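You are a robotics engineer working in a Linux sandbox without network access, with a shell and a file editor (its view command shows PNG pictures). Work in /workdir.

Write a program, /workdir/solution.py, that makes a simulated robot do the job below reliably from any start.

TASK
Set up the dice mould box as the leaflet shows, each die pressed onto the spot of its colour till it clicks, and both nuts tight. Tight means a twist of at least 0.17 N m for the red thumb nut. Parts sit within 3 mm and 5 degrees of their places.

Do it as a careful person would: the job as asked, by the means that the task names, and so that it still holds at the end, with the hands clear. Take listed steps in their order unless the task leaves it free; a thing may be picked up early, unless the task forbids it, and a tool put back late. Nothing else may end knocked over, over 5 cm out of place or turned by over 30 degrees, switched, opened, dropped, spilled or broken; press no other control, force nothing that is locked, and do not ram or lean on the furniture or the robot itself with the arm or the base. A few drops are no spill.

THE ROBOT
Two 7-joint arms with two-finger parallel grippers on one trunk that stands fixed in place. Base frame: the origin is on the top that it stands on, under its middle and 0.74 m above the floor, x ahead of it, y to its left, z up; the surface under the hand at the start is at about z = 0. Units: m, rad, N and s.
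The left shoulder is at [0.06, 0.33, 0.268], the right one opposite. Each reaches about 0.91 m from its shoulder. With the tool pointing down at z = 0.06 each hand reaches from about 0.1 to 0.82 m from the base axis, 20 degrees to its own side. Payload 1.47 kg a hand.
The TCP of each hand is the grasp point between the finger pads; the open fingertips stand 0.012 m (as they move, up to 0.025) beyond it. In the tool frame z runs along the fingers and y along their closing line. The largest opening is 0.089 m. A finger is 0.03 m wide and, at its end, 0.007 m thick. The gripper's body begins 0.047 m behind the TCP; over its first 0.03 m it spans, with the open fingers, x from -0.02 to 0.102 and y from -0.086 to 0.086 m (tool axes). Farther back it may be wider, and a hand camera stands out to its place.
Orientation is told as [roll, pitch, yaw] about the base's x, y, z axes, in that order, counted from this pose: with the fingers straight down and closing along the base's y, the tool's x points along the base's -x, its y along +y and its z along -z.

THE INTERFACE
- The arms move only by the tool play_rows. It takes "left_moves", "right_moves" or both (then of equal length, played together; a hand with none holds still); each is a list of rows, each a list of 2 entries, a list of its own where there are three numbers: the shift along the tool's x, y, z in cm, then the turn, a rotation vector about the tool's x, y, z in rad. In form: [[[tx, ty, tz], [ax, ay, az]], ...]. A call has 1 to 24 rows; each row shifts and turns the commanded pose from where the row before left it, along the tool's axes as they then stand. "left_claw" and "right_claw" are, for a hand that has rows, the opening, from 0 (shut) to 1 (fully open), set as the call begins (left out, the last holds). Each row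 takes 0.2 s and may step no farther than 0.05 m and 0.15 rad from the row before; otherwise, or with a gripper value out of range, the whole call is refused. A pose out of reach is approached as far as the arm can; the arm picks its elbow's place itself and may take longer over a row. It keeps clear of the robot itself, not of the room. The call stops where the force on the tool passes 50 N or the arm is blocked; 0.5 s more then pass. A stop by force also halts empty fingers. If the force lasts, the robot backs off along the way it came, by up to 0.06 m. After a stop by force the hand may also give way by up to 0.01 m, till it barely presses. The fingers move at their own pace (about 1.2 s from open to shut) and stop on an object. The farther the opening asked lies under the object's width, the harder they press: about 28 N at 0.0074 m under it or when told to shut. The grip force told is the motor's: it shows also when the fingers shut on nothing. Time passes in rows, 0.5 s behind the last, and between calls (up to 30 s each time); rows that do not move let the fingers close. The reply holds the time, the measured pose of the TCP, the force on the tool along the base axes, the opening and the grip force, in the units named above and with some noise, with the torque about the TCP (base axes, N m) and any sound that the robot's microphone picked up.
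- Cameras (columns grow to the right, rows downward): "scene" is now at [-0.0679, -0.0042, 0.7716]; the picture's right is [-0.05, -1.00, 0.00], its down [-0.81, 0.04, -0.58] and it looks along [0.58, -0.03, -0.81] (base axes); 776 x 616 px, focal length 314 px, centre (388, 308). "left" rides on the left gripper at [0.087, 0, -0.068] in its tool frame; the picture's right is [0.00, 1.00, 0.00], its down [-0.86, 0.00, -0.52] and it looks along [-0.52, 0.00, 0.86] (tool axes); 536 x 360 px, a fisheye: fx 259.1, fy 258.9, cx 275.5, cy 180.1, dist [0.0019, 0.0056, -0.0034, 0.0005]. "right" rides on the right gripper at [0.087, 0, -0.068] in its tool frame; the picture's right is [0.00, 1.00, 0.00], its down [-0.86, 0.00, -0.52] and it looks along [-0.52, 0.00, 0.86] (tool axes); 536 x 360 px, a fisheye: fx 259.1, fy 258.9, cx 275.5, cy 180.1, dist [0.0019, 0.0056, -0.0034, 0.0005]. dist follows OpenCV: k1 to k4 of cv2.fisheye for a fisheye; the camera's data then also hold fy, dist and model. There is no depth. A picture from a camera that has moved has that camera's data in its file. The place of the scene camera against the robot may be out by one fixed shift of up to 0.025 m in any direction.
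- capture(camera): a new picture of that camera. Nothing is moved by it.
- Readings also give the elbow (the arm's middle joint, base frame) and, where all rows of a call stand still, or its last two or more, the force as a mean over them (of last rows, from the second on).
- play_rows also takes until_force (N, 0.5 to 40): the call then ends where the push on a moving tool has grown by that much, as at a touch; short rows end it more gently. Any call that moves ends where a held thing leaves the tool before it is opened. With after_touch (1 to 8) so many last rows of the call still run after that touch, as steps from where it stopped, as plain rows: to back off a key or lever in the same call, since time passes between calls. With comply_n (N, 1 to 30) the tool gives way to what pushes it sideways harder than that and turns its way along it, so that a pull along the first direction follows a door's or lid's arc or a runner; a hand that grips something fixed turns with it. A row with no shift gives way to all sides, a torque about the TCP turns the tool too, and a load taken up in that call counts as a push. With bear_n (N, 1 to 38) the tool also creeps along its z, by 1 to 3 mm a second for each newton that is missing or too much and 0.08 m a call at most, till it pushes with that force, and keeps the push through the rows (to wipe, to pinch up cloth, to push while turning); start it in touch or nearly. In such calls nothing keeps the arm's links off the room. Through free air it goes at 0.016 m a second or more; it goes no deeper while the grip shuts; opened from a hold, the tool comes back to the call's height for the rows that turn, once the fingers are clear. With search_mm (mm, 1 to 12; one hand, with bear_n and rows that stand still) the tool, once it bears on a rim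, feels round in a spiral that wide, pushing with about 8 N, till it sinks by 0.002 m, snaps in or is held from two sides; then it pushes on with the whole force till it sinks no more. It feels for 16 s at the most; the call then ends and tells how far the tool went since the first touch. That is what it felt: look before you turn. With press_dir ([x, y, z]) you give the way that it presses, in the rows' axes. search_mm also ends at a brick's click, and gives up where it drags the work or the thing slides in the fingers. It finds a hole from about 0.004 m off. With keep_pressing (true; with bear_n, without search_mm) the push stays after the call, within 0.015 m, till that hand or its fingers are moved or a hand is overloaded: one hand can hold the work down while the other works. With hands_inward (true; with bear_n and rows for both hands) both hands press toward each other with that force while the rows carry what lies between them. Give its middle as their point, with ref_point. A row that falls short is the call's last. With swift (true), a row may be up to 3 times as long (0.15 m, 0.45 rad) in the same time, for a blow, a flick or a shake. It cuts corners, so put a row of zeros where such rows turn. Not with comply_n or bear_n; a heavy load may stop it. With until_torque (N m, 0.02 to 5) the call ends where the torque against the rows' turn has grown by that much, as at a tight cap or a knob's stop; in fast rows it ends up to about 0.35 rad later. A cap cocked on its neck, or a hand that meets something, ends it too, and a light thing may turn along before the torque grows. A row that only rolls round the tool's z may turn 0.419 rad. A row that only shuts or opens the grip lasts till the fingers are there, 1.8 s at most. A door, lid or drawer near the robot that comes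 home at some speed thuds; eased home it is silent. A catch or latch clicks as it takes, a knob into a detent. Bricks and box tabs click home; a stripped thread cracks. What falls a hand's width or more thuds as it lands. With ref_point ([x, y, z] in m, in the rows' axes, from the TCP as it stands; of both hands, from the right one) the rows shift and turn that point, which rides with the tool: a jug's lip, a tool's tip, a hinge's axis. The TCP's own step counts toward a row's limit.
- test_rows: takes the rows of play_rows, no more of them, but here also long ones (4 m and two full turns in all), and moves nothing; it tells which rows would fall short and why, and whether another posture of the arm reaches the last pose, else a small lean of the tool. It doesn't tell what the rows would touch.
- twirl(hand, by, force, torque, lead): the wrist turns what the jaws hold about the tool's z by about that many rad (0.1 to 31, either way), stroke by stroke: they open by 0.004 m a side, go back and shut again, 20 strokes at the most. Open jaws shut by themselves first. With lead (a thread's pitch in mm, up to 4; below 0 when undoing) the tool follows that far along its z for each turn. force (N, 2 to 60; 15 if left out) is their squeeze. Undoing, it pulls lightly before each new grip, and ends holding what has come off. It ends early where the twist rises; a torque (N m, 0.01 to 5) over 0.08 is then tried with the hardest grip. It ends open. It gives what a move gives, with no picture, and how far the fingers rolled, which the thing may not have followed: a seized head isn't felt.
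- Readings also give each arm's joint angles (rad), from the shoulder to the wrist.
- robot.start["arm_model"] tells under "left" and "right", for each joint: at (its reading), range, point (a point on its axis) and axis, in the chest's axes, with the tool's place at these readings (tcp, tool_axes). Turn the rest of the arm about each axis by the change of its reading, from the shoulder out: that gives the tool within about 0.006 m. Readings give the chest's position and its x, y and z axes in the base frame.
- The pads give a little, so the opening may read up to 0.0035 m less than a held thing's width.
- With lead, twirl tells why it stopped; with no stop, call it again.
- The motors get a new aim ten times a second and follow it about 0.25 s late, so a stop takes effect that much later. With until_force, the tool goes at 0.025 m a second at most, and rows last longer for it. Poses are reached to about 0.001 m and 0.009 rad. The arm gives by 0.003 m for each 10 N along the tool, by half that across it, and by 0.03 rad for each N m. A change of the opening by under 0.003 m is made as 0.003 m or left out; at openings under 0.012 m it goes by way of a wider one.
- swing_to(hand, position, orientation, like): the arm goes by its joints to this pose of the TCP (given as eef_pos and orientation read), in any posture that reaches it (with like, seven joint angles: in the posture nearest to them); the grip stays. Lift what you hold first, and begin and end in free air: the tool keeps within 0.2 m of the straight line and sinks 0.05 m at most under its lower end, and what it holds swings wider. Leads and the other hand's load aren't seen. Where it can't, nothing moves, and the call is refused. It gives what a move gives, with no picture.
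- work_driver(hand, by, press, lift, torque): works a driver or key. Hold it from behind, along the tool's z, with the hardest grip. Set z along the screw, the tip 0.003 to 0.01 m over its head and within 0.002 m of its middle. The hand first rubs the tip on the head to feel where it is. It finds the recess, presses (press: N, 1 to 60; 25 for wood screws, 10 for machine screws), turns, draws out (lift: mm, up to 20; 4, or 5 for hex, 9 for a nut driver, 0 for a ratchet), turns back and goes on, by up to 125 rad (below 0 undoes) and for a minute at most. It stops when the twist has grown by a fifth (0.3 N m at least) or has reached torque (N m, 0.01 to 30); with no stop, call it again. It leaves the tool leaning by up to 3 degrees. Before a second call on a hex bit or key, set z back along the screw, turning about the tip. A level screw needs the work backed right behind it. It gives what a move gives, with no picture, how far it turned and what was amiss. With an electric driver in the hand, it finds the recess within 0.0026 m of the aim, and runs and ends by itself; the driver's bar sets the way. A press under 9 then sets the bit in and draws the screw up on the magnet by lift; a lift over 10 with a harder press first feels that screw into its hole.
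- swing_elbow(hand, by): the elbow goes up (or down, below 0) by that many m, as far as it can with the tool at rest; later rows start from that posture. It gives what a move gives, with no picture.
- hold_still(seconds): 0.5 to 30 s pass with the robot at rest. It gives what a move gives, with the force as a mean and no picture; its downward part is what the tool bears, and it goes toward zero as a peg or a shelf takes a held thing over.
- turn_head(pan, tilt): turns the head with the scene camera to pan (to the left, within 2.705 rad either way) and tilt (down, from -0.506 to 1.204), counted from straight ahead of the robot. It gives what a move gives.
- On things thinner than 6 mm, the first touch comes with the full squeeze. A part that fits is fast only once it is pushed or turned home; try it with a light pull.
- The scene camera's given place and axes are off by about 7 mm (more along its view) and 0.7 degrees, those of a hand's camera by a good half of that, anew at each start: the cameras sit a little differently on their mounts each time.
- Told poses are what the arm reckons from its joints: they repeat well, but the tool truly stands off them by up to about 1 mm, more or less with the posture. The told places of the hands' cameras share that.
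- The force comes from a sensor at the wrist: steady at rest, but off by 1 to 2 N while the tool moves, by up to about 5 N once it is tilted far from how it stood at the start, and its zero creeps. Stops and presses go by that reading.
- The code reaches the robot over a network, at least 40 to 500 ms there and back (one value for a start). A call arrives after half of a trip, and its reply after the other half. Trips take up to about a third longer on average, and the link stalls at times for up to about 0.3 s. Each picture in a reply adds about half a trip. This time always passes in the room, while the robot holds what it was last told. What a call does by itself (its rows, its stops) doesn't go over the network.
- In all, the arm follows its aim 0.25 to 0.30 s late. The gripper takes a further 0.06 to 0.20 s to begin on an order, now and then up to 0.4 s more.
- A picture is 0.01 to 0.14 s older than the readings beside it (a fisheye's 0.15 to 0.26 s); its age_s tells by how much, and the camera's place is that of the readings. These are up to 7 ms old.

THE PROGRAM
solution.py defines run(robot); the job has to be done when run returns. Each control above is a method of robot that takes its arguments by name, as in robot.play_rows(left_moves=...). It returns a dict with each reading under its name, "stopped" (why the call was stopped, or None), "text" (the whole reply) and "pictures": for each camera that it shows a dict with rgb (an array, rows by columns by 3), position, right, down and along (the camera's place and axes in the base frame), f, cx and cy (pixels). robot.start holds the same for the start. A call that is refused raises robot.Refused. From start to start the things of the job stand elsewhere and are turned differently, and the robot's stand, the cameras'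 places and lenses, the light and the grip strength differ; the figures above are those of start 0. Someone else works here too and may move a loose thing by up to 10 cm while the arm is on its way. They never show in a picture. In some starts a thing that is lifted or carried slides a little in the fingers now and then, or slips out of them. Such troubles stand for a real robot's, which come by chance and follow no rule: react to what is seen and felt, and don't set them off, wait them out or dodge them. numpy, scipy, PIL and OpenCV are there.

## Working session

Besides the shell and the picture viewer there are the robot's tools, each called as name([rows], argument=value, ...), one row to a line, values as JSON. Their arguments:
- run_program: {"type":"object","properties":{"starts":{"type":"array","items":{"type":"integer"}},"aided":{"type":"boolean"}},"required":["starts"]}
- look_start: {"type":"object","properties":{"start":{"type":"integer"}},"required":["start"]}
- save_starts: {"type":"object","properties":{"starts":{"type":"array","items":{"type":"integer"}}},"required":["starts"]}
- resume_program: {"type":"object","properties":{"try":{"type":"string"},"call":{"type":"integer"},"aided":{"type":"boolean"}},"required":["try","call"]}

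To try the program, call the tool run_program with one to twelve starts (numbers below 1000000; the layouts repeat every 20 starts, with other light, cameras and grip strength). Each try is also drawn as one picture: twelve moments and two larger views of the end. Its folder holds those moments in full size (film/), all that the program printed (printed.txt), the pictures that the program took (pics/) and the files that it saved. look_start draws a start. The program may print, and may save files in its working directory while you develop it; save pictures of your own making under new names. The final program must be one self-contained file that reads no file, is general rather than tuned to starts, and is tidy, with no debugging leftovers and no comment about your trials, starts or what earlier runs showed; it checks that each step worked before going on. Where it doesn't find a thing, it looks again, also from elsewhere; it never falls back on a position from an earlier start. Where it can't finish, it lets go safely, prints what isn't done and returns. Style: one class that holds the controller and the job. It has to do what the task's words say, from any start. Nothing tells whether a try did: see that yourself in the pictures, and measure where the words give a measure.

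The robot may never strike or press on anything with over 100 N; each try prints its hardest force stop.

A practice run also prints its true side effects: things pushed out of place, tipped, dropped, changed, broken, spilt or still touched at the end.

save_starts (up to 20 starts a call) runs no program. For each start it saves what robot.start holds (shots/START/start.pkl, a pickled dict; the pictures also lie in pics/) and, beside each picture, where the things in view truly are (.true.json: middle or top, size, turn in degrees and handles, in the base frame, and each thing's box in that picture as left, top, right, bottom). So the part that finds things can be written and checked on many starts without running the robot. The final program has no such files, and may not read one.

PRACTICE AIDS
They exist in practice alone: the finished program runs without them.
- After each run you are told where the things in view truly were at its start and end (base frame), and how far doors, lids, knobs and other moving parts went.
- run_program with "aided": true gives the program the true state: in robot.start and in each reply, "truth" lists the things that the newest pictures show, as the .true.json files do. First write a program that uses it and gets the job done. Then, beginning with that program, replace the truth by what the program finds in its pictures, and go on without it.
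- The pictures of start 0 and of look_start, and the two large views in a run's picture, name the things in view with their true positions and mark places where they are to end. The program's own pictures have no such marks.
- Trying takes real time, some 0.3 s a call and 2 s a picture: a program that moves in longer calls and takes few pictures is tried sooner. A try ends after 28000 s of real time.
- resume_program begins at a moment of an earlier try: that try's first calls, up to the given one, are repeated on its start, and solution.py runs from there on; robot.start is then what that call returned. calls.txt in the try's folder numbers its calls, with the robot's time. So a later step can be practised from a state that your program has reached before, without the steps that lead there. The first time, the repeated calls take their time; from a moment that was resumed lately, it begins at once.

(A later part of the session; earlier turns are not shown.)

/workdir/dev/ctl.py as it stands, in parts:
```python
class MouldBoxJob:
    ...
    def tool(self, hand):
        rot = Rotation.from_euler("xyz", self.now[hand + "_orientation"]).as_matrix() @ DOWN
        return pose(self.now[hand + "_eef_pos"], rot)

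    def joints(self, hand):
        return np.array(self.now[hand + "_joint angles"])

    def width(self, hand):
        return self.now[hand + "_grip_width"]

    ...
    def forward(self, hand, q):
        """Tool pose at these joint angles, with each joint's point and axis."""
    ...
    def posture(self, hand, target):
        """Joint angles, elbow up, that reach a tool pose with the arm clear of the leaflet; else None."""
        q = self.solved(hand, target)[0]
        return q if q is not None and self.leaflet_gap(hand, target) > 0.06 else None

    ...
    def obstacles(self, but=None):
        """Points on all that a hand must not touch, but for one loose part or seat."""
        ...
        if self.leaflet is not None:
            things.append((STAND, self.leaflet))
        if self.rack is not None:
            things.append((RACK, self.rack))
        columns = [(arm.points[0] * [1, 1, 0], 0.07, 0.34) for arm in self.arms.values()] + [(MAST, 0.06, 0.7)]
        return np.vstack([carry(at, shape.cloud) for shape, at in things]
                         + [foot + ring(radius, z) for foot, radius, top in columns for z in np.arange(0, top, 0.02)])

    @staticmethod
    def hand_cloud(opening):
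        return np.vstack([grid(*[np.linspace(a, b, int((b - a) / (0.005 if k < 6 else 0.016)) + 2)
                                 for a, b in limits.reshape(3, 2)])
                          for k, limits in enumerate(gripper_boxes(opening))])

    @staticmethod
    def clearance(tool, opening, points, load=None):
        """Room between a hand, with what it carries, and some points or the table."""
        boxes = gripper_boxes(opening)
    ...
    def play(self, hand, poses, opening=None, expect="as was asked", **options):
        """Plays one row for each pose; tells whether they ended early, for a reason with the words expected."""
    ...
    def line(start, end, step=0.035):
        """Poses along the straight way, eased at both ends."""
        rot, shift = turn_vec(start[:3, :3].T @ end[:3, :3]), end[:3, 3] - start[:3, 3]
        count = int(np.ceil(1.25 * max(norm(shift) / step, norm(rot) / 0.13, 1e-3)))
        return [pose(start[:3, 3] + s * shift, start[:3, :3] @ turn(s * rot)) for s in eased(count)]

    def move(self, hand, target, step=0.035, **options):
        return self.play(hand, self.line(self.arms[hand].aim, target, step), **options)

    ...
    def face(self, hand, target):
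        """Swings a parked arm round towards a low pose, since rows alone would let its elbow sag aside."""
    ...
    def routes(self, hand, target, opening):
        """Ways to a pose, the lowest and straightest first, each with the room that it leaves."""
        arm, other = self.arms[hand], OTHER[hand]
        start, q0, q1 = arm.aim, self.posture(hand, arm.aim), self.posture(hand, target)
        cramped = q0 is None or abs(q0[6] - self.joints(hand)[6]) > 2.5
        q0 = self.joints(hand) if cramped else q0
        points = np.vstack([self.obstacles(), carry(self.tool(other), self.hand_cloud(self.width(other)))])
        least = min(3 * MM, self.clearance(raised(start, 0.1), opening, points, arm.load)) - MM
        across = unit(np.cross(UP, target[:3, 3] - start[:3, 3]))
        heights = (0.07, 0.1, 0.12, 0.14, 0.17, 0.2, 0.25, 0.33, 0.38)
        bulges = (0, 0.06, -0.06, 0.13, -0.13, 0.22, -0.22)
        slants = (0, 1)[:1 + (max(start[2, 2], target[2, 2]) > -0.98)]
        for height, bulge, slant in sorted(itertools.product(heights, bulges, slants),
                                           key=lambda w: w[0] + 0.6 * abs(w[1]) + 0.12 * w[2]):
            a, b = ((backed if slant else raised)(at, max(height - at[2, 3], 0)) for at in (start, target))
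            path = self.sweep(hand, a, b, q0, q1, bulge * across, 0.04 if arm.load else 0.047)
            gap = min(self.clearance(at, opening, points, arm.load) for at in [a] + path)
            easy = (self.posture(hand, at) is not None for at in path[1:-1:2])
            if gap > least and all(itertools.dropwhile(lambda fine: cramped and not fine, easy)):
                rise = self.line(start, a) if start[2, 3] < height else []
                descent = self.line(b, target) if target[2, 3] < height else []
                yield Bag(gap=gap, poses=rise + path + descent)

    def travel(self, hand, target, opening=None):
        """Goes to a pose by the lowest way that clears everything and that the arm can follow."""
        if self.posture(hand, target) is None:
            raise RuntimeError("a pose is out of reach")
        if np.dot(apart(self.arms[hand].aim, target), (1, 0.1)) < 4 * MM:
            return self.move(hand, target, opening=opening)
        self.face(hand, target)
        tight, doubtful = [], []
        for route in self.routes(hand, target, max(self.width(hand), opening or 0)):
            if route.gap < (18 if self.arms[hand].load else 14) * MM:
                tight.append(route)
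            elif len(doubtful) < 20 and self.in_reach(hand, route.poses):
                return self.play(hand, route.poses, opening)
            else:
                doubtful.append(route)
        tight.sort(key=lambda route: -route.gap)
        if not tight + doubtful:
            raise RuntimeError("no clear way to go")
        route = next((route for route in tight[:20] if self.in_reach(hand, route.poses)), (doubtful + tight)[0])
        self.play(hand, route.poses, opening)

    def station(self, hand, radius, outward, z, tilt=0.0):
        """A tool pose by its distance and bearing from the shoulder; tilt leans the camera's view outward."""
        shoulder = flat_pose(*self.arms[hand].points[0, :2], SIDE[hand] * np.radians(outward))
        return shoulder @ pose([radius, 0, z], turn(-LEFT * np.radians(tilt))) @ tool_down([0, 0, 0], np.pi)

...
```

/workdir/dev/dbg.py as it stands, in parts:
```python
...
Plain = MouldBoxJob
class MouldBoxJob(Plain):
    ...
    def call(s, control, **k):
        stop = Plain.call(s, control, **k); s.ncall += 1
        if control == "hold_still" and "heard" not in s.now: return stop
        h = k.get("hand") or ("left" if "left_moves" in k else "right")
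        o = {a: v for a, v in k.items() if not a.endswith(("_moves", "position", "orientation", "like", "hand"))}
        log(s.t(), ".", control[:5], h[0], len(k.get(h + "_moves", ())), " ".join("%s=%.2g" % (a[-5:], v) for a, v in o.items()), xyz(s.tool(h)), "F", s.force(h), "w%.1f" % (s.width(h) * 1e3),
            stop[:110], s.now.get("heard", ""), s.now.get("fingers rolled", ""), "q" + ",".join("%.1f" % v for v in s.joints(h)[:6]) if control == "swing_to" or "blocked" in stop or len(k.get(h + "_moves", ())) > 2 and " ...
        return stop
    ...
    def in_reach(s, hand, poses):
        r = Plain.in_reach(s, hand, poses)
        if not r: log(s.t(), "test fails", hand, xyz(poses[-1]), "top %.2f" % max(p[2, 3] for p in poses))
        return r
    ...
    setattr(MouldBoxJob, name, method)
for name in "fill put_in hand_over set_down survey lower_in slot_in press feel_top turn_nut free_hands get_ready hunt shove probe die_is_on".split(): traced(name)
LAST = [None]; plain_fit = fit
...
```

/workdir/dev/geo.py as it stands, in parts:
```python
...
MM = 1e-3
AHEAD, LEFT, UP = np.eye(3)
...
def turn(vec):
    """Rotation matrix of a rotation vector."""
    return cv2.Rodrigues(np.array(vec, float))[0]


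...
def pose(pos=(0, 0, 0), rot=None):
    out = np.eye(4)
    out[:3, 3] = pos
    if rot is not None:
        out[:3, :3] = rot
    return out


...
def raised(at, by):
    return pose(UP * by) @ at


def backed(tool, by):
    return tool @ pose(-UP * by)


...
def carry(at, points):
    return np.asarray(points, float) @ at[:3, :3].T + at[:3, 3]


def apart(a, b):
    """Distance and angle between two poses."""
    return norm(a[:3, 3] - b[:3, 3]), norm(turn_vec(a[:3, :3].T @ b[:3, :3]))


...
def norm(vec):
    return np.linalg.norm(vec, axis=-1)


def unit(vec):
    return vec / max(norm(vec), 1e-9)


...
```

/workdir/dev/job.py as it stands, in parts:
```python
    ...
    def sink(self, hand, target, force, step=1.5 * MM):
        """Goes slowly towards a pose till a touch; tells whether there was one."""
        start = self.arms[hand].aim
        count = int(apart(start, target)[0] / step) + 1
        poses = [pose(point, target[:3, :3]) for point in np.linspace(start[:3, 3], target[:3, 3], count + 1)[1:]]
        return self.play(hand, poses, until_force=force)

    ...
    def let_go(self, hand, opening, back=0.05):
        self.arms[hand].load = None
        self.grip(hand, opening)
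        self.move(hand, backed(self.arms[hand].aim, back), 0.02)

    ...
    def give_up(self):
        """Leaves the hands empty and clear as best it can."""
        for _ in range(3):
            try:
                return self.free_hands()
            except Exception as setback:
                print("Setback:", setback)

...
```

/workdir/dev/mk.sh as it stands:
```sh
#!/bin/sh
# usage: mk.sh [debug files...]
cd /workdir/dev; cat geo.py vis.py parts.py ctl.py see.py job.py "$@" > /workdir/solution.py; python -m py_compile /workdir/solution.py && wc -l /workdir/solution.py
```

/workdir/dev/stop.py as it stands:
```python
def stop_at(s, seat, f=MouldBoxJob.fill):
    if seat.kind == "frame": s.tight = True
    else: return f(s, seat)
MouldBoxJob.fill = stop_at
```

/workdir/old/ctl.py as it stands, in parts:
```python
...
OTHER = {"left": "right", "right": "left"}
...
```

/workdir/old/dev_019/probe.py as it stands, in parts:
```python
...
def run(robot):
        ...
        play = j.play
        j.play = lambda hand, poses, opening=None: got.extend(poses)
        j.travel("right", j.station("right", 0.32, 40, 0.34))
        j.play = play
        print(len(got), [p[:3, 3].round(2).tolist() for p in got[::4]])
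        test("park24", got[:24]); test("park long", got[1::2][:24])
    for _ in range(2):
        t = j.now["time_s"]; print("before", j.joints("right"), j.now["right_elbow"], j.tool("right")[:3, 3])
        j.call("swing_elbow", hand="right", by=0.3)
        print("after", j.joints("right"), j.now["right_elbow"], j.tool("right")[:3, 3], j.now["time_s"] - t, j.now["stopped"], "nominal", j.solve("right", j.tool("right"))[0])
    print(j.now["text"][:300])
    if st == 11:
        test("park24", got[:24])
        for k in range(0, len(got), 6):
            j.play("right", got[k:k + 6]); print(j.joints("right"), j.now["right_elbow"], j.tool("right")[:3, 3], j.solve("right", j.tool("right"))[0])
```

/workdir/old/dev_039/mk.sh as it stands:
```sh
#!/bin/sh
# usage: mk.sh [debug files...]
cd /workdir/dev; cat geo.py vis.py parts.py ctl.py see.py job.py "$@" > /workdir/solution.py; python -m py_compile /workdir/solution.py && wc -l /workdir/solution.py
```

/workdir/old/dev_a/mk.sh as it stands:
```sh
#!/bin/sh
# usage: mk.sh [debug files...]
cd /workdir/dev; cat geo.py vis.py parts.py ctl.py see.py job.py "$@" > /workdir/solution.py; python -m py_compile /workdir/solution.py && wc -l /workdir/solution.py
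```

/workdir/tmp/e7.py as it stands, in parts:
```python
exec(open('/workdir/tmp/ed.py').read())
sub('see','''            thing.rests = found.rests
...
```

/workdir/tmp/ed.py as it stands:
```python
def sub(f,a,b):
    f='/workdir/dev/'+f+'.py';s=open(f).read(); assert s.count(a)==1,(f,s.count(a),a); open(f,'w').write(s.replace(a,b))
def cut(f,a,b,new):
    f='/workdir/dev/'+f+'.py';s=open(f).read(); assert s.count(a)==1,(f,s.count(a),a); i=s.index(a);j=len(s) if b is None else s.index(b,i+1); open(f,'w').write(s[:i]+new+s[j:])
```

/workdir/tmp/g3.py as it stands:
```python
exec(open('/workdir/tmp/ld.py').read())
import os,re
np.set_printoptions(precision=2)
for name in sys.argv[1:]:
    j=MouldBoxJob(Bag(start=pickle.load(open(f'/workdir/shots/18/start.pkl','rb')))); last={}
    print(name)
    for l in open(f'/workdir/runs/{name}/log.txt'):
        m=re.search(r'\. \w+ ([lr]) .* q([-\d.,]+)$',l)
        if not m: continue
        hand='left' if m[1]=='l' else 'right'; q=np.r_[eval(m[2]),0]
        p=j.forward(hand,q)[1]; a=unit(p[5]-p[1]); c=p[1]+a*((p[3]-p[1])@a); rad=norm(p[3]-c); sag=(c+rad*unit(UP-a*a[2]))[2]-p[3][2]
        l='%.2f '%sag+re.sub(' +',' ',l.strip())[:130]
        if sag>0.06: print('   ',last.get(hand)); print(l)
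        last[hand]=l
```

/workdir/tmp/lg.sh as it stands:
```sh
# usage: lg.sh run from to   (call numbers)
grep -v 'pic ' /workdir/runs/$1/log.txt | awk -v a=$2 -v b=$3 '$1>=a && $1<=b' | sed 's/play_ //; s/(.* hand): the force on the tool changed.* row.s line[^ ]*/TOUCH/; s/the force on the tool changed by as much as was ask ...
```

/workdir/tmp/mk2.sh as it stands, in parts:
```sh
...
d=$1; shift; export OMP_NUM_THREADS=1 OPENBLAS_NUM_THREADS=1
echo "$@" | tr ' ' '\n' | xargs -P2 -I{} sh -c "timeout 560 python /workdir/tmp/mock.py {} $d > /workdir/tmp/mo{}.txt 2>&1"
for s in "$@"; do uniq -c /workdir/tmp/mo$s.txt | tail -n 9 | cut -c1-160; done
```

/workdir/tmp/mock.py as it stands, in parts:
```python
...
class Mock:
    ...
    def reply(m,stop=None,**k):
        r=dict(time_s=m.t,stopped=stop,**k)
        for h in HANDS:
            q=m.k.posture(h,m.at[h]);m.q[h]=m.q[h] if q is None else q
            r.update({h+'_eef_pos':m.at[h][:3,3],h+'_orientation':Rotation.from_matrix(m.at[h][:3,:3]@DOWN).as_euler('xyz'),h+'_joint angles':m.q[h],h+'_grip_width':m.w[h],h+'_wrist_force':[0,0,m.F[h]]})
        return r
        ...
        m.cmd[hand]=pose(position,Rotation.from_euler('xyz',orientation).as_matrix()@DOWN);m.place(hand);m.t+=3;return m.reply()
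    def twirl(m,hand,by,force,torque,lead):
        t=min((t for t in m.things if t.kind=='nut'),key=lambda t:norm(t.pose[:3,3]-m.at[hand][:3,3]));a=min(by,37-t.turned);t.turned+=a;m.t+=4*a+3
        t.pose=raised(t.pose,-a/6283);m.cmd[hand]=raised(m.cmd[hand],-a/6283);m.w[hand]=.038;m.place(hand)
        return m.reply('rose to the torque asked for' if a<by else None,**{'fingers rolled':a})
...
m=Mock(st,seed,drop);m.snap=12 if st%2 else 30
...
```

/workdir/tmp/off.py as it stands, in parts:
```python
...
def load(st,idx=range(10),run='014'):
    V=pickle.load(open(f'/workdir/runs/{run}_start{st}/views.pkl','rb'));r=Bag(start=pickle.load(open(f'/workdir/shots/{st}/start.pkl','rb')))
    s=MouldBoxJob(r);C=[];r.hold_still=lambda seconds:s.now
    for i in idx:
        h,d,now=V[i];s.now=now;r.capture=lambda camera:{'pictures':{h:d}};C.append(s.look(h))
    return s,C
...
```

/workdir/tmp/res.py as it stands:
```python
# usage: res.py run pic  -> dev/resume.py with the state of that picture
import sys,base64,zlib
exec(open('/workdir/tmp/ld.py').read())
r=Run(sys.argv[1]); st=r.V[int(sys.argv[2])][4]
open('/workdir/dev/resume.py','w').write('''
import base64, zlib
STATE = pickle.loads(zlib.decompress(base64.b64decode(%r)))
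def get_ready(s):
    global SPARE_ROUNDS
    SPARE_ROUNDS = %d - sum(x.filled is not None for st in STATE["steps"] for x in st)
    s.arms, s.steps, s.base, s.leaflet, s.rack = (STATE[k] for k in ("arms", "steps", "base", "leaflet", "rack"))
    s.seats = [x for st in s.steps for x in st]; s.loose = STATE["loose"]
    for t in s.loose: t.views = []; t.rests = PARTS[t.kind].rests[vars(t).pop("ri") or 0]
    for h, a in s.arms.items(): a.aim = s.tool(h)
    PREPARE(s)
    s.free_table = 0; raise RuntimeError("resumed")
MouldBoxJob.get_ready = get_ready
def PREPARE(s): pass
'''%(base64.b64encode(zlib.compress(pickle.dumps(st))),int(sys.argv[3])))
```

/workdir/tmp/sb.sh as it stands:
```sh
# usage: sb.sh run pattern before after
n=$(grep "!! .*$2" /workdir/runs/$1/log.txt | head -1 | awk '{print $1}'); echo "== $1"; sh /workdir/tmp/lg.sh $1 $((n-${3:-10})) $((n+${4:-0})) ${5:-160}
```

resume_program(try="044_start138", call=517)

```text
start 138: the program ran to its end; ended at 688 s after 26 calls; force stops 0; side effects: mb die12 is still touched; picture: runs/048_start138/film.png
truly, at the start (base frame, m): mould base middle [0.479, 0.205, 0.044], turned 157.0 degrees; grooved post middle [0.331, -0.017, 0.029], turned 85.0 degrees; grooved post middle [0.806, 0.388, 0.029], turned -164.0 degrees; grooved post middle [0.757, 0.396, 0.029], turned -40.0 degrees; grooved post middle [0.582, 0.602, 0.029], turned 45.0 degrees; long acrylic wall middle [0.602, 0.449, 0.03], turned 38.0 degrees; long acrylic wall middle [0.637, 0.405, 0.03], turned 38.0 degrees; short acrylic wall middle [0.708, 0.533, 0.03], turned 38.0 degrees; short acrylic wall middle [0.743, 0.489, 0.03], turned 38.0 degrees; clamp frame middle [0.231, 0.076, 0.005], turned 34.0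 degrees; red four-sided die middle [0.149, -0.117, 0.006], turned -109.0 degrees; orange six-sided die middle [0.39, 0.376, 0.01], turned -96.0 degrees; yellow eight-sided die middle [0.292, -0.09, 0.009], turned 91.0 degrees; green ten-sided die middle [0.104, 0.233, 0.01], turned -145.0 degrees; pink percentile die middle [0.041, 0.166, 0.01], turned 110.0 degrees; blue twelve-sided die middle [0.132, -0.229, 0.01], turned 102.0 degrees
truly, at the end (base frame, m): mould base middle [0.478, 0.204, 0.044], turned 157.0 degrees; grooved post middle [0.331, -0.017, 0.029], turned 85.0 degrees; grooved post middle [0.806, 0.388, 0.029], turned -164.0 degrees; grooved post middle [0.757, 0.396, 0.029], turned -40.0 degrees; grooved post middle [0.582, 0.602, 0.029], turned 45.0 degrees; long acrylic wall middle [0.602, 0.449, 0.03], turned 38.0 degrees; long acrylic wall middle [0.637, 0.405, 0.03], turned 38.0 degrees; short acrylic wall middle [0.708, 0.533, 0.03], turned 38.0 degrees; short acrylic wall middle [0.743, 0.489, 0.03], turned 38.0 degrees; clamp frame middle [0.231, 0.076, 0.005], turned 34.0 degrees; red four-sided die middle [0.516, 0.17, 0.03], turned -68.0 degrees; orange six-sided die middle [0.486, 0.181, 0.035], turned 2.0 degrees; yellow eight-sided die middle [0.456, 0.194, 0.033], turned -87.0 degrees; green ten-sided die middle [0.427, 0.206, 0.033], turned 35.0 degrees; pink percentile die middle [0.041, 0.166, 0.01], turned 110.0 degrees; purple twenty-sided die middle [0.453, 0.232, 0.034], turned 87.0 degrees
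[[ 0.939  0.192 -0.287  0.128]
 [ 0.181 -0.981 -0.064 -0.23 ]
 [-0.294  0.009 -0.956  0.03 ]
 [ 0.     0.     0.     1.   ]] [1.232 0.593 0.145 1.848 0.328 0.73  1.297]
raise left hand would fall short: row 1, 2, 3, 4, 5, 6 (row 1: the arm would meet the other arm; short by 0.007 m and 0.0 rad; no clear posture reaches the last pose from here)
back left hand would fall short: row 3, 4, 5, 6 (row 3: the arm would meet the other arm; short by 0.014 m and 0.0 rad; no clear posture reaches the last pose from here; it does with the tool turned by [-0.209, 0.14, 0.052] rad about the base axes)
0.03 [0, 0, 0, 0, 0, 0, 0, 0]
0.06 [1, 1, 1, 0, 0, 0, 0, 0]
0.1 [1, 1, 1, 0, 0, 0, 0, 1]
```

```bash
cd /workdir && cat > tmp/e9.py <<'EOF'
exec(open('/workdir/tmp/ed.py').read())
sub('ctl','''    @staticmethod
    def hand_cloud(opening):''','''    def surroundings(self, hand):
        """Points on the obstacles and on the other hand."""
        other = OTHER[hand]
        return np.vstack([self.obstacles(), carry(self.tool(other), self.hand_cloud(self.width(other)))])

    @staticmethod
    def hand_cloud(opening):''')
sub('ctl','''        arm, other = self.arms[hand], OTHER[hand]
        start, q0, q1''','''        arm, points = self.arms[hand], self.surroundings(hand)
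        start, q0, q1''')
sub('ctl','''        points = np.vstack([self.obstacles(), carry(self.tool(other), self.hand_cloud(self.width(other)))])
        least''','''        least''')
cut('ctl','    def travel(self','    def station(self','''    def best_route(self, hand, target, opening):
        """The first roomy way that the arm can follow, else the roomiest, else any; and whether the arm can."""
        tight, doubtful = [], []
        for route in self.routes(hand, target, opening):
            if route.gap < (18 if self.arms[hand].load else 14) * MM:
                tight.append(route)
            elif len(doubtful) < 20 and self.in_reach(hand, route.poses):
                return route.poses, True
            else:
                doubtful.append(route)
        tight.sort(key=lambda route: -route.gap)
        for route in tight[:20]:
            if self.in_reach(hand, route.poses):
                return route.poses, True
        return next((route.poses for route in doubtful + tight), []), False

    def edge_out(self, hand, opening):
        """Takes a low hand that cannot rise where it is aside and up; tells whether it did."""
        arm, points = self.arms[hand], self.surroundings(hand)
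        if arm.aim[2, 3] > 0.2 or self.in_reach(hand, self.line(arm.aim, raised(arm.aim, 0.15))):
            return False
        start = backed(arm.aim, np.clip(0.07 - arm.aim[2, 3], 0, 0.04))
        least = min(3 * MM, self.clearance(start, opening, points, arm.load)) - MM
        for reach, eighths in itertools.product((0.1, 0.06, 0.15), (0, 1, -1, 2, -2, 3, -3, 4)):
            aside = pose(turn(UP * eighths * np.pi / 4) @ AHEAD * reach) @ start
            path = self.line(start, aside, 0.02) + self.line(aside, raised(aside, 0.12))
            poses = self.line(arm.aim, start) + path
            if all(self.clearance(at, opening, points, arm.load) > least for at in path) and self.in_reach(hand, poses):
                self.follow(hand, poses)
                return True
        return False

    def follow(self, hand, poses, opening=None):
        """Goes through free air. Rows let the elbow sag aside, so it is lifted before it can rest on anything."""
        for piece in np.array_split(poses, len(poses) // 13 + 1):
            self.play(hand, self.line(self.arms[hand].aim, piece[0], 0.047) + list(piece[1:]), opening)
            shoulder, elbow, wrist = self.forward(hand, self.joints(hand))[1][1::2]
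            axis = unit(wrist - shoulder)
            spoke = np.cross(np.cross(axis, elbow - shoulder), axis)
            sag = norm(spoke) * norm(axis[:2]) - spoke[2]
            if sag > 0.06:
                self.call("swing_elbow", hand=hand, by=float(sag))

    def travel(self, hand, target, opening=None):
        """Goes to a pose by the lowest way that clears everything and that the arm can follow."""
        if self.posture(hand, target) is None:
            raise RuntimeError("a pose is out of reach")
        if np.dot(apart(self.arms[hand].aim, target), (1, 0.1)) < 4 * MM:
            return self.move(hand, target, opening=opening)
        self.face(hand, target)
        widest = max(self.width(hand), opening or 0)
        poses, sure = self.best_route(hand, target, widest)
        if not sure and self.edge_out(hand, widest):
            poses, sure = self.best_route(hand, target, widest)
        if not poses:
            raise RuntimeError("no clear way to go")
        self.follow(hand, poses, opening)

''')
sub('job','''        """Leaves the hands empty and clear as best it can."""
        for _ in range(3):
            try:
''','''        """Leaves the hands empty and clear as best it can; what cannot be carried off is let down where it is."""
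        for attempt in range(4):
            try:
                for hand, arm in self.arms.items():
                    if attempt > 1 and arm.load and self.sink(hand, raised(arm.aim, -arm.aim[2, 3]), 2.5):
                        self.let_go(hand, self.width(hand) + 12 * MM, 0.035)
''')
sub('dbg','hunt shove probe','hunt shove probe edge_out')
sub('dbg','if control == "swing_to" or','if control[:5] == "swing" or')
sub('dbg','control[:5], h[0]','control[-5:] if "elbow" in control else control[:5], h[0]')
s=open('/workdir/tmp/mock.py').read()
if 'swing_elbow' not in s:
    open('/workdir/tmp/mock.py','w').write(s.replace("    def twirl(m","    def swing_elbow(m,hand,by): return m.reply()\n    def twirl(m"))
EOF
python tmp/e9.py && awk 'length>120' dev/ctl.py dev/job.py; sh dev/mk.sh dbg.py; grep -n " pic " runs/044_start138/log.txt | tail -3; sed -n 509,514p runs/044_start138/calls.txt; sh tmp/mk2.sh 0 18 0
```

```text
2068 /workdir/solution.py
424: 482  629.9     pic 65 right
435: 494  650.7     pic 66 right
457: 513  679.6   pic 67 left
509 675.3 s swing_to
510 675.4 s test_rows
511 678.6 s play_rows
512 679.6 s hold_still
513 679.7 s capture
514 680.7 s test_rows
      1 == start 18
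      1 Done.
      1 t=1560 calls=982 pics=90 cpu=61 mem=378
      1 == start 0
      1 Done.
      1 t=1522 calls=940 pics=86 cpu=57 mem=380
```

```bash
cd /workdir && OMP_NUM_THREADS=1 python tmp/res.py 044_start138 67 7 && sh dev/mk.sh dbg.py resume.py stop.py
```

```text
2086 /workdir/solution.py
```

resume_program(try="044_start138", call=513)

```text
start 138: the program ran to its end; ended at 1361 s after 487 calls; force stops 0; side effects: none; picture: runs/049_start138/film.png
truly, at the start (base frame, m): mould base middle [0.479, 0.205, 0.044], turned 157.0 degrees; grooved post middle [0.331, -0.017, 0.029], turned 85.0 degrees; grooved post middle [0.806, 0.388, 0.029], turned -164.0 degrees; grooved post middle [0.757, 0.396, 0.029], turned -40.0 degrees; grooved post middle [0.582, 0.602, 0.029], turned 45.0 degrees; long acrylic wall middle [0.602, 0.449, 0.03], turned 38.0 degrees; long acrylic wall middle [0.637, 0.405, 0.03], turned 38.0 degrees; short acrylic wall middle [0.708, 0.533, 0.03], turned 38.0 degrees; short acrylic wall middle [0.743, 0.489, 0.03], turned 38.0 degrees; clamp frame middle [0.231, 0.076, 0.005], turned 34.0 degrees; red four-sided die middle [0.149, -0.117, 0.006], turned -109.0 degrees; orange six-sided die middle [0.39, 0.376, 0.01], turned -96.0 degrees; yellow eight-sided die middle [0.292, -0.09, 0.009], turned 91.0 degrees; green ten-sided die middle [0.104, 0.233, 0.01], turned -145.0 degrees; pink percentile die middle [0.041, 0.166, 0.01], turned 110.0 degrees; blue twelve-sided die middle [0.132, -0.229, 0.01], turned 102.0 degrees
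truly, at the end (base frame, m): mould base middle [0.476, 0.202, 0.044], turned 157.0 degrees; grooved post middle [0.39, 0.189, 0.036], turned 157.0 degrees; grooved post middle [0.563, 0.214, 0.036], turned 157.0 degrees; grooved post middle [0.424, 0.272, 0.036], turned -22.0 degrees; grooved post middle [0.528, 0.131, 0.036], turned -23.0 degrees; long acrylic wall middle [0.493, 0.244, 0.039], turned -23.0 degrees; long acrylic wall middle [0.459, 0.16, 0.039], turned -23.0 degrees; short acrylic wall middle [0.545, 0.172, 0.039], turned 68.0 degrees; short acrylic wall middle [0.407, 0.23, 0.039], turned 67.0 degrees; clamp frame middle [0.231, 0.076, 0.005], turned 34.0 degrees; red four-sided die middle [0.514, 0.168, 0.03], turned -68.0 degrees; orange six-sided die middle [0.484, 0.179, 0.035], turned 3.0 degrees; yellow eight-sided die middle [0.454, 0.191, 0.033], turned -86.0 degrees; green ten-sided die middle [0.425, 0.204, 0.033], turned 36.0 degrees; pink percentile die middle [0.514, 0.203, 0.033], turned 135.0 degrees; blue twelve-sided die middle [0.482, 0.216, 0.033], turned 154.0 degrees
Setback: resumed
Not done: the frame part, the nut part, the nut part.
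t=1361 calls=487 pics=45 cpu=42 mem=204
```

```bash
cd /workdir && sh tmp/lg.sh 049_start138 0 260 150 | grep -v "test fails" | grep "edge_out\|elbow\|choose\|!!\|set_down\|meeting\|fill\|barred" ; echo; grep -c "test fails" runs/049_start138/log.txt; grep -B1 -A1 elbow runs/049_start138/log.txt | sed 's/  */ /g' | cut -c1-140;  OMP_NUM_THREADS=1 python tmp/g3.py 049_start138
```

```text
 5 688.7 . elbow l 0 by=0.06 [306.4 534.9 339.4] F [ 0.9 -0.4 -0.2] w34.4 q-0.1,-0.6,-0.4,2.2,-0.2,1.5
 52 728.1 fill blue
 53 728.1 choose blue left False 18.0 [ 129.1 -230. 29.6] open 35
 60 742.5 choose blue left False 17.1 [ 128.3 -229.7 29.2] open 35
 63 749.7 meeting None cpu 0.0
 63 749.7 set_down left
 89 767.2 fill blue
 90 767.2 choose blue left False 4.5 [270.6 -56.4 25.8] open 34
 95 770.1 choose blue left False 4.4 [270.5 -57. 26.4] open 34
 98 776.5 meeting ('1.8', array([239.1, -74.6, 42.9]), array([-0.3, -0.7, -0.7])) cpu 0.2
 148 855.0 fill pink
 154 864.6 choose pink left False 11.6 [ 44.6 154.6 29.8] open 39
 160 873.9 choose pink left False 17.4 [ 47.4 150.2 29.7] open 37
 163 880.2 meeting None cpu 0.0
 163 880.2 set_down left
 169 898.4 fill pink
 170 898.4 choose pink left False 4.3 [407.2 82.3 26. ] open 34
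 175 901.2 choose pink left False 4.2 [408. 82.6 26.8] open 34
 178 907.6 meeting ('2.0', array([440. , 74.8, 43.1]), array([-0. , -0.7, -0.7])) cpu 0.4
 214 958.8 fill post
 215 958.8 choose post right True 0.6 [331.4 -17.2 63.2] open 36
 220 963.0 choose post right True 0.3 [330.9 -17.4 63.1] open 36
 238 989.2 fill post
 243 997.9 choose post left True 1.1 [758.2 395.4 63.3] open 36
 250 1006.1 choose post left True 0.3 [757. 395.1 63.1] open 36

21
 4 687.3 . play_ l 12 [306.2 535.1 339.6] F [ 0.7 -0.4 -0.3] w34.4 q0.5,-0.8,-0.7,2.2,-0.5,1.7
 5 688.7 . elbow l 0 by=0.06 [306.4 534.9 339.4] F [ 0.9 -0.4 -0.2] w34.4 q-0.1,-0.6,-0.4,2.2,-0.2,1.5
 6 690.1 . swing l 0 [305.8 535.1 339.8] F [ 0.5 -0.2 -0.2] w34.4 q-0.7,-0.5,-0.0,2.2,-0.0,1.5
049_start138
```

```bash
cd /workdir && sh tmp/lg.sh 049_start138 60 90 150 | uniq -f2 | grep -v "test fails"; sh tmp/lg.sh 049_start138 148 168 150;  sh tmp/lg.sh 049_start138 60 90 150 | grep -c "test fails"
```

```text
 60 742.5 choose blue left False 17.1 [ 128.3 -229.7 29.2] open 35
 61 745.1 . l 1 _claw=0.39 [ 139.5 -227.5 67.3] F [ 0.5 0.1 -0.6] w34.9 
 62 748.3 . l 13 force=5 [ 127.7 -230. 29.3] F [ 0.6 0. -0.6] w34.9 
 63 749.7 . l 1 _claw=0 [ 128.6 -229.9 29.2] F [ 0.7 0.1 -0.4] w21.2 
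 63 749.7 meeting None cpu 0.0
 63 749.7 set_down left
 85 758.0 . l 9 [ 201.7 -159.7 68.7] F [ 0.6 -0.1 -0.6] w21.2 q1.1,0.5,0.2,1.9,0.1,0.9
 86 760.6 . l 10 [274.3 -72.8 50.6] F [ 0.8 0.5 -0.1] w21.2 q0.9,0.4,0.2,2.0,-0.2,1.0
 87 764.6 . l 16 force=2.5 [273.8 -72.5 29. ] F [0.5 0.4 0.3] w21.2 row 16 (left hand): TOUCH
 88 765.8 . l 1 _claw=0.37 [273.8 -72.5 28.9] F [ 0.6 0.1 -0.1] w32.8 
 89 767.2 . l 4 [276.9 -86.9 77.2] F [ 0.7 0.2 -0.8] w32.8 q0.9,0.4,0.2,1.9,-0.2,1.1
 89 767.2 fill blue
 90 767.2 choose blue left False 4.5 [270.6 -56.4 25.8] open 34
 148 855.0 . r 2 [483.1 217.4 118.3] F [ 0.1 0.4 -0.9] w18.1 
 148 855.0 fill pink
 150 858.2 . r 9 [428.5 -17.7 186.1] F [ 0.5 0.7 -1.1] w18.1 q0.6,0.1,0.1,2.1,-0.0,1.0
 151 860.8 . r 10 [ 354. -336.7 278.9] F [ 0. 0.8 -0.8] w18.1 q0.2,-0.6,-0.1,2.5,-0.1,1.3
 152 863.2 . r 9 [ 306. -535.2 339.9] F [-0.2 0.3 -0.9] w18.1 q-0.2,-0.6,-0.4,2.2,-0.2,1.5
 153 864.6 . swing r 0 [ 305.7 -535.9 339.8] F [ 0.1 0.6 -0.6] w18.1 q-0.7,-0.5,-0.0,2.2,0.0,1.5
 154 864.6 choose pink left False 11.6 [ 44.6 154.6 29.8] open 39
 155 867.5 . swing l 0 [220. 52.5 360.5] F [ 0.7 -0.1 -0.4] w29.6 q1.1,-0.5,-0.0,2.2,-0.0,1.5
 157 872.8 . l 11 _claw=0.44 [ 51.2 139.1 76.3] F [ 0.4 0.4 -0.4] w38.4 q1.3,-0.4,0.3,2.9,0.3,1.0
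 159 873.9 inspect pink 0.76 [ 0.7 -0.2 0. ] truth 
 160 873.9 choose pink left False 17.4 [ 47.4 150.2 29.7] open 37
 161 875.6 . l 1 _claw=0.42 [ 52.3 138.9 68.5] F [ 0.7 0.5 -0.4] w38.4 
 162 878.8 . l 13 force=5 [ 47.1 150.2 30.2] F [ 0.4 -0.2 -0.2] w38.4 
 163 880.2 . l 1 _claw=0 [ 47.1 150.3 30.2] F [ 0.3 -0.1 -0.2] w22.9 
 163 880.2 meeting None cpu 0.0
 163 880.2 set_down left
 165 888.6 . l 9 [224.8 113.4 99.5] F [ 0.6 0.2 -0.2] w22.9 q0.9,-0.2,-0.0,2.6,0.0,1.0
 166 891.2 . l 10 [441.3 68. 51. ] F [ 0.4 0.2 -0.6] w22.9 q0.7,0.5,-0.2,2.0,0.2,1.0
 167 895.0 . l 16 force=2.5 [440.9 68.2 29.8] F [ 0.5 0.3 -0.1] w22.9 row 16 (left hand): TOUCH
 168 897.0 . l 1 _claw=0.39 [440.9 68.2 29.8] F [ 0.5 0.2 -0.4] w34.9 
20
```

```bash
cd /workdir && cat > dev/probe2.py <<'EOF'

def forced(s, hand, target, opening, f=Plain.best_route):
    a = s.arms[hand].aim
    return ([], False) if a[0, 3] < 0.16 and a[2, 3] < 0.1 else f(s, hand, target, opening)
MouldBoxJob.best_route = forced
def no_set_down(s, hand, f=MouldBoxJob.set_down):
    if s.arms[hand].load.kind == "pink":
        s.tight = True; raise RuntimeError("forced")
    return f(s, hand)
MouldBoxJob.set_down = no_set_down
EOF
sh dev/mk.sh dbg.py resume.py stop.py probe2.py
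```

```text
2096 /workdir/solution.py
```

resume_program(try="044_start138", call=513)

```text
start 138: the program ran to its end; ended at 965 s after 211 calls; force stops 0; side effects: none; picture: runs/050_start138/film.png
truly, at the start (base frame, m): mould base middle [0.479, 0.205, 0.044], turned 157.0 degrees; grooved post middle [0.331, -0.017, 0.029], turned 85.0 degrees; grooved post middle [0.806, 0.388, 0.029], turned -164.0 degrees; grooved post middle [0.757, 0.396, 0.029], turned -40.0 degrees; grooved post middle [0.582, 0.602, 0.029], turned 45.0 degrees; long acrylic wall middle [0.602, 0.449, 0.03], turned 38.0 degrees; long acrylic wall middle [0.637, 0.405, 0.03], turned 38.0 degrees; short acrylic wall middle [0.708, 0.533, 0.03], turned 38.0 degrees; short acrylic wall middle [0.743, 0.489, 0.03], turned 38.0 degrees; clamp frame middle [0.231, 0.076, 0.005], turned 34.0 degrees; red four-sided die middle [0.149, -0.117, 0.006], turned -109.0 degrees; orange six-sided die middle [0.39, 0.376, 0.01], turned -96.0 degrees; yellow eight-sided die middle [0.292, -0.09, 0.009], turned 91.0 degrees; green ten-sided die middle [0.104, 0.233, 0.01], turned -145.0 degrees; pink percentile die middle [0.041, 0.166, 0.01], turned 110.0 degrees; blue twelve-sided die middle [0.132, -0.229, 0.01], turned 102.0 degrees
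truly, at the end (base frame, m): mould base middle [0.477, 0.202, 0.044], turned 157.0 degrees; grooved post middle [0.331, -0.017, 0.029], turned 85.0 degrees; grooved post middle [0.806, 0.388, 0.029], turned -164.0 degrees; grooved post middle [0.757, 0.396, 0.029], turned -40.0 degrees; grooved post middle [0.582, 0.602, 0.029], turned 45.0 degrees; long acrylic wall middle [0.602, 0.449, 0.03], turned 38.0 degrees; long acrylic wall middle [0.637, 0.405, 0.03], turned 38.0 degrees; short acrylic wall middle [0.708, 0.533, 0.03], turned 38.0 degrees; short acrylic wall middle [0.743, 0.489, 0.03], turned 38.0 degrees; clamp frame middle [0.231, 0.076, 0.005], turned 34.0 degrees; red four-sided die middle [0.515, 0.168, 0.03], turned -68.0 degrees; orange six-sided die middle [0.485, 0.18, 0.035], turned 2.0 degrees; yellow eight-sided die middle [0.456, 0.192, 0.033], turned -87.0 degrees; green ten-sided die middle [0.426, 0.205, 0.033], turned 35.0 degrees; pink percentile die middle [0.05, 0.145, 0.01], turned 110.0 degrees; blue twelve-sided die middle [0.484, 0.217, 0.033], turned 155.0 degrees
Setback: resumed
Setback: stopped in row 6 (right hand): the held thing left the tool; the commanded pose is now the measured one
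Setback: forced
Setback: forced
Setback: forced
Not done: the pink part, the post part, the post part, the post part, the post part, the long wall part, the long wall part, the short wall part, the short wall part, the frame part, the nut part, the nut part.
t=965 calls=211 pics=26 cpu=26 mem=208
```

```bash
cd /workdir && grep -A4 "edge_out [lr]" runs/050_start138/log.txt | sed 's/  */ /g' | cut -c1-130; echo; sh tmp/sb.sh 050_start138 "left the tool" 7 3; echo; tail -22 runs/050_start138/log.txt | sed 's/  */ /g' | cut -c1-130
```

```text
 1 679.7 edge_out left 0.0344
 2 679.7 test fails left [ 143. -226.4 227.5] top 0.23
 4 682.0 . play_ l 7 [ 233.8 -225.7 76.9] F [ 0.1 0. -0.8] w34.4 q1.1,0.6,0.1,1.7,0.3,0.9
 5 683.8 . play_ l 6 [ 243.2 -226.6 197.6] F [ 0.4 0.1 -0.7] w34.4 q1.1,0.5,0.1,1.5,0.3,1.2
 5 683.8 edge_out -> True
--
 66 754.8 edge_out left 0.0212
 67 754.8 test fails left [ 128.3 -229.7 179.3] top 0.18
 69 758.4 . play_ l 7 [ 216.1 -226.9 67. ] F [ 0.3 0.2 -0.7] w21.2 q1.1,0.6,0.1,1.7,0.3,0.9
 70 760.4 . play_ l 7 [ 239.8 -226.9 187.2] F [ 0.4 0.1 -0.7] w21.2 q1.1,0.5,0.1,1.5,0.3,1.2
 70 760.4 edge_out -> True

== 050_start138
 125 848.2 . r 1 _claw=0.09 [483.3 217.7 88.6] F [ 0.3 0.4 -1. ] w8.0 
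 126 851.3 . r 15 force=3 [484.3 218.4 75.8] F [0.1 0.7 0.5] w8.0 row 13 (right hand): TOUCH
 126 851.3 feel_top -> 0.0005710272406575789
 126 851.3 press right 38
 127 852.3 . r 2 [483.6 217.8 75. ] F [0.5 0.4 5.8] w8.0 
 128 853.3 . r 2 [483.5 217.3 74.7] F [ 0.3 0.6 11.7] w8.4 
 129 854.3 . r 2 [483.1 217.3 74.5] F [ 0.3 -0.1 18.1] w8.8 
 130 855.4 . r 2 [484. 215.8 73.9] F [ 0.6 -1.4 23.8] w9.2 
 131 856.9 . r 2 [483.7 216.3 73.4] F [ 1.2 2. 28. ] w6.7 snap 
 132 859.0 . r 6 [482.9 216.2 74.6] F [-0.2 0.5 0.3] w8.0 row 6 (right hand): the held thing left the tool; the commanded pose is now the measured one q0.8,1.0,
 132 859.0 !! press row 6 (right hand): the held thing left the tool; the commanded pose is now the measured one
 132 859.0 !! put_in row 6 (right hand): the held thing left the tool; the commanded pose is now the measured one
 132 859.0 !! fill row 6 (right hand): the held thing left the tool; the commanded pose is now the measured one
 132 859.0 free_hands
 134 860.5 . r 4 [482.9 216.2 114.5] F [ 0.3 0. -1.2] w8.0 q0.8,0.9,0.3,1.0,-0.2,1.2

 193 926.0 . play_ l 1 _claw=0.42 [ 52.6 139.8 67.6] F [ 0.6 0.2 -0.3] w38.0 
 194 929.2 . play_ l 13 force=5 [ 47.1 150.6 29.2] F [ 0.7 0.2 -0.4] w38.0 
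 195 930.6 . play_ l 1 _claw=0 [ 47.1 150.5 29.3] F [ 0.6 0.2 -0. ] w22.9 
 195 930.6 meeting None cpu 0.0
 195 930.6 !! fill forced
 195 930.6 free_hands
 197 932.1 . play_ l 4 [ 52.3 139.3 67.6] F [ 0.6 0.1 -0.7] w22.9 q1.2,-0.5,0.3,2.9,0.3,0.9
 197 932.1 !! free_hands forced
 197 932.1 free_hands
 199 933.6 . play_ l 4 [ 56.8 128. 106. ] F [ 0.5 0.2 -0.7] w22.9 q1.2,-0.5,0.3,2.9,0.2,1.1
 199 933.6 !! free_hands forced
 200 939.0 . play_ l 24 force=2.5 [ 56.8 129.2 70.9] F [ 0.5 0.6 -0.3] w22.9 
 201 944.4 . play_ l 24 force=2.5 [ 56. 130.1 35.7] F [ 0.6 0.2 -0.2] w22.9 
 202 946.3 . play_ l 23 force=2.5 [ 56. 129.8 29.1] F [0.5 0.7 0.3] w22.9 stopped in row 7 (left hand): the force on the tool chan
 203 947.5 . play_ l 1 _claw=0.39 [ 56. 129.8 29.1] F [ 0.5 0.5 -0.2] w34.9 
 204 948.8 . play_ l 3 [ 60.1 120.2 62.9] F [ 0.8 -0.2 -0.5] w34.9 q1.2,-0.4,0.3,2.9,0.2,0.9
 204 948.8 free_hands
 206 950.2 . play_ l 4 [ 64.8 109. 101.4] F [ 0.6 0.4 -0.6] w34.9 q1.2,-0.4,0.3,2.8,0.2,1.1
 208 956.0 . play_ l 10 [ 98.1 33.7 367.8] F [ 0.6 0. -0.7] w34.9 q1.1,-0.3,0.2,2.0,0.1,1.8
 209 959.4 . play_ l 10 [216.5 318.9 374.8] F [ 0.2 0.1 -0.7] w34.9 q0.7,-1.0,-0.3,2.3,-0.2,1.9
 210 963.0 . play_ l 11 [305. 535.5 340.1] F [ 0.2 -0.2 -0.3] w34.9 q0.5,-0.8,-0.7,2.2,-0.5,1.7
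 211 965.1 . swing l 0 [305.7 535.8 339.8] F [ 0.9 -0.4 -0.4] w34.9 q-0.7,-0.5,-0.0,2.2,-0.0,1.5
```

```bash
cd /workdir && sh dev/mk.sh dbg.py && df -h /workdir | tail -1
```

```text
2068 /workdir/solution.py
/dev/vda        252G  5.9G   76G   8% /
```

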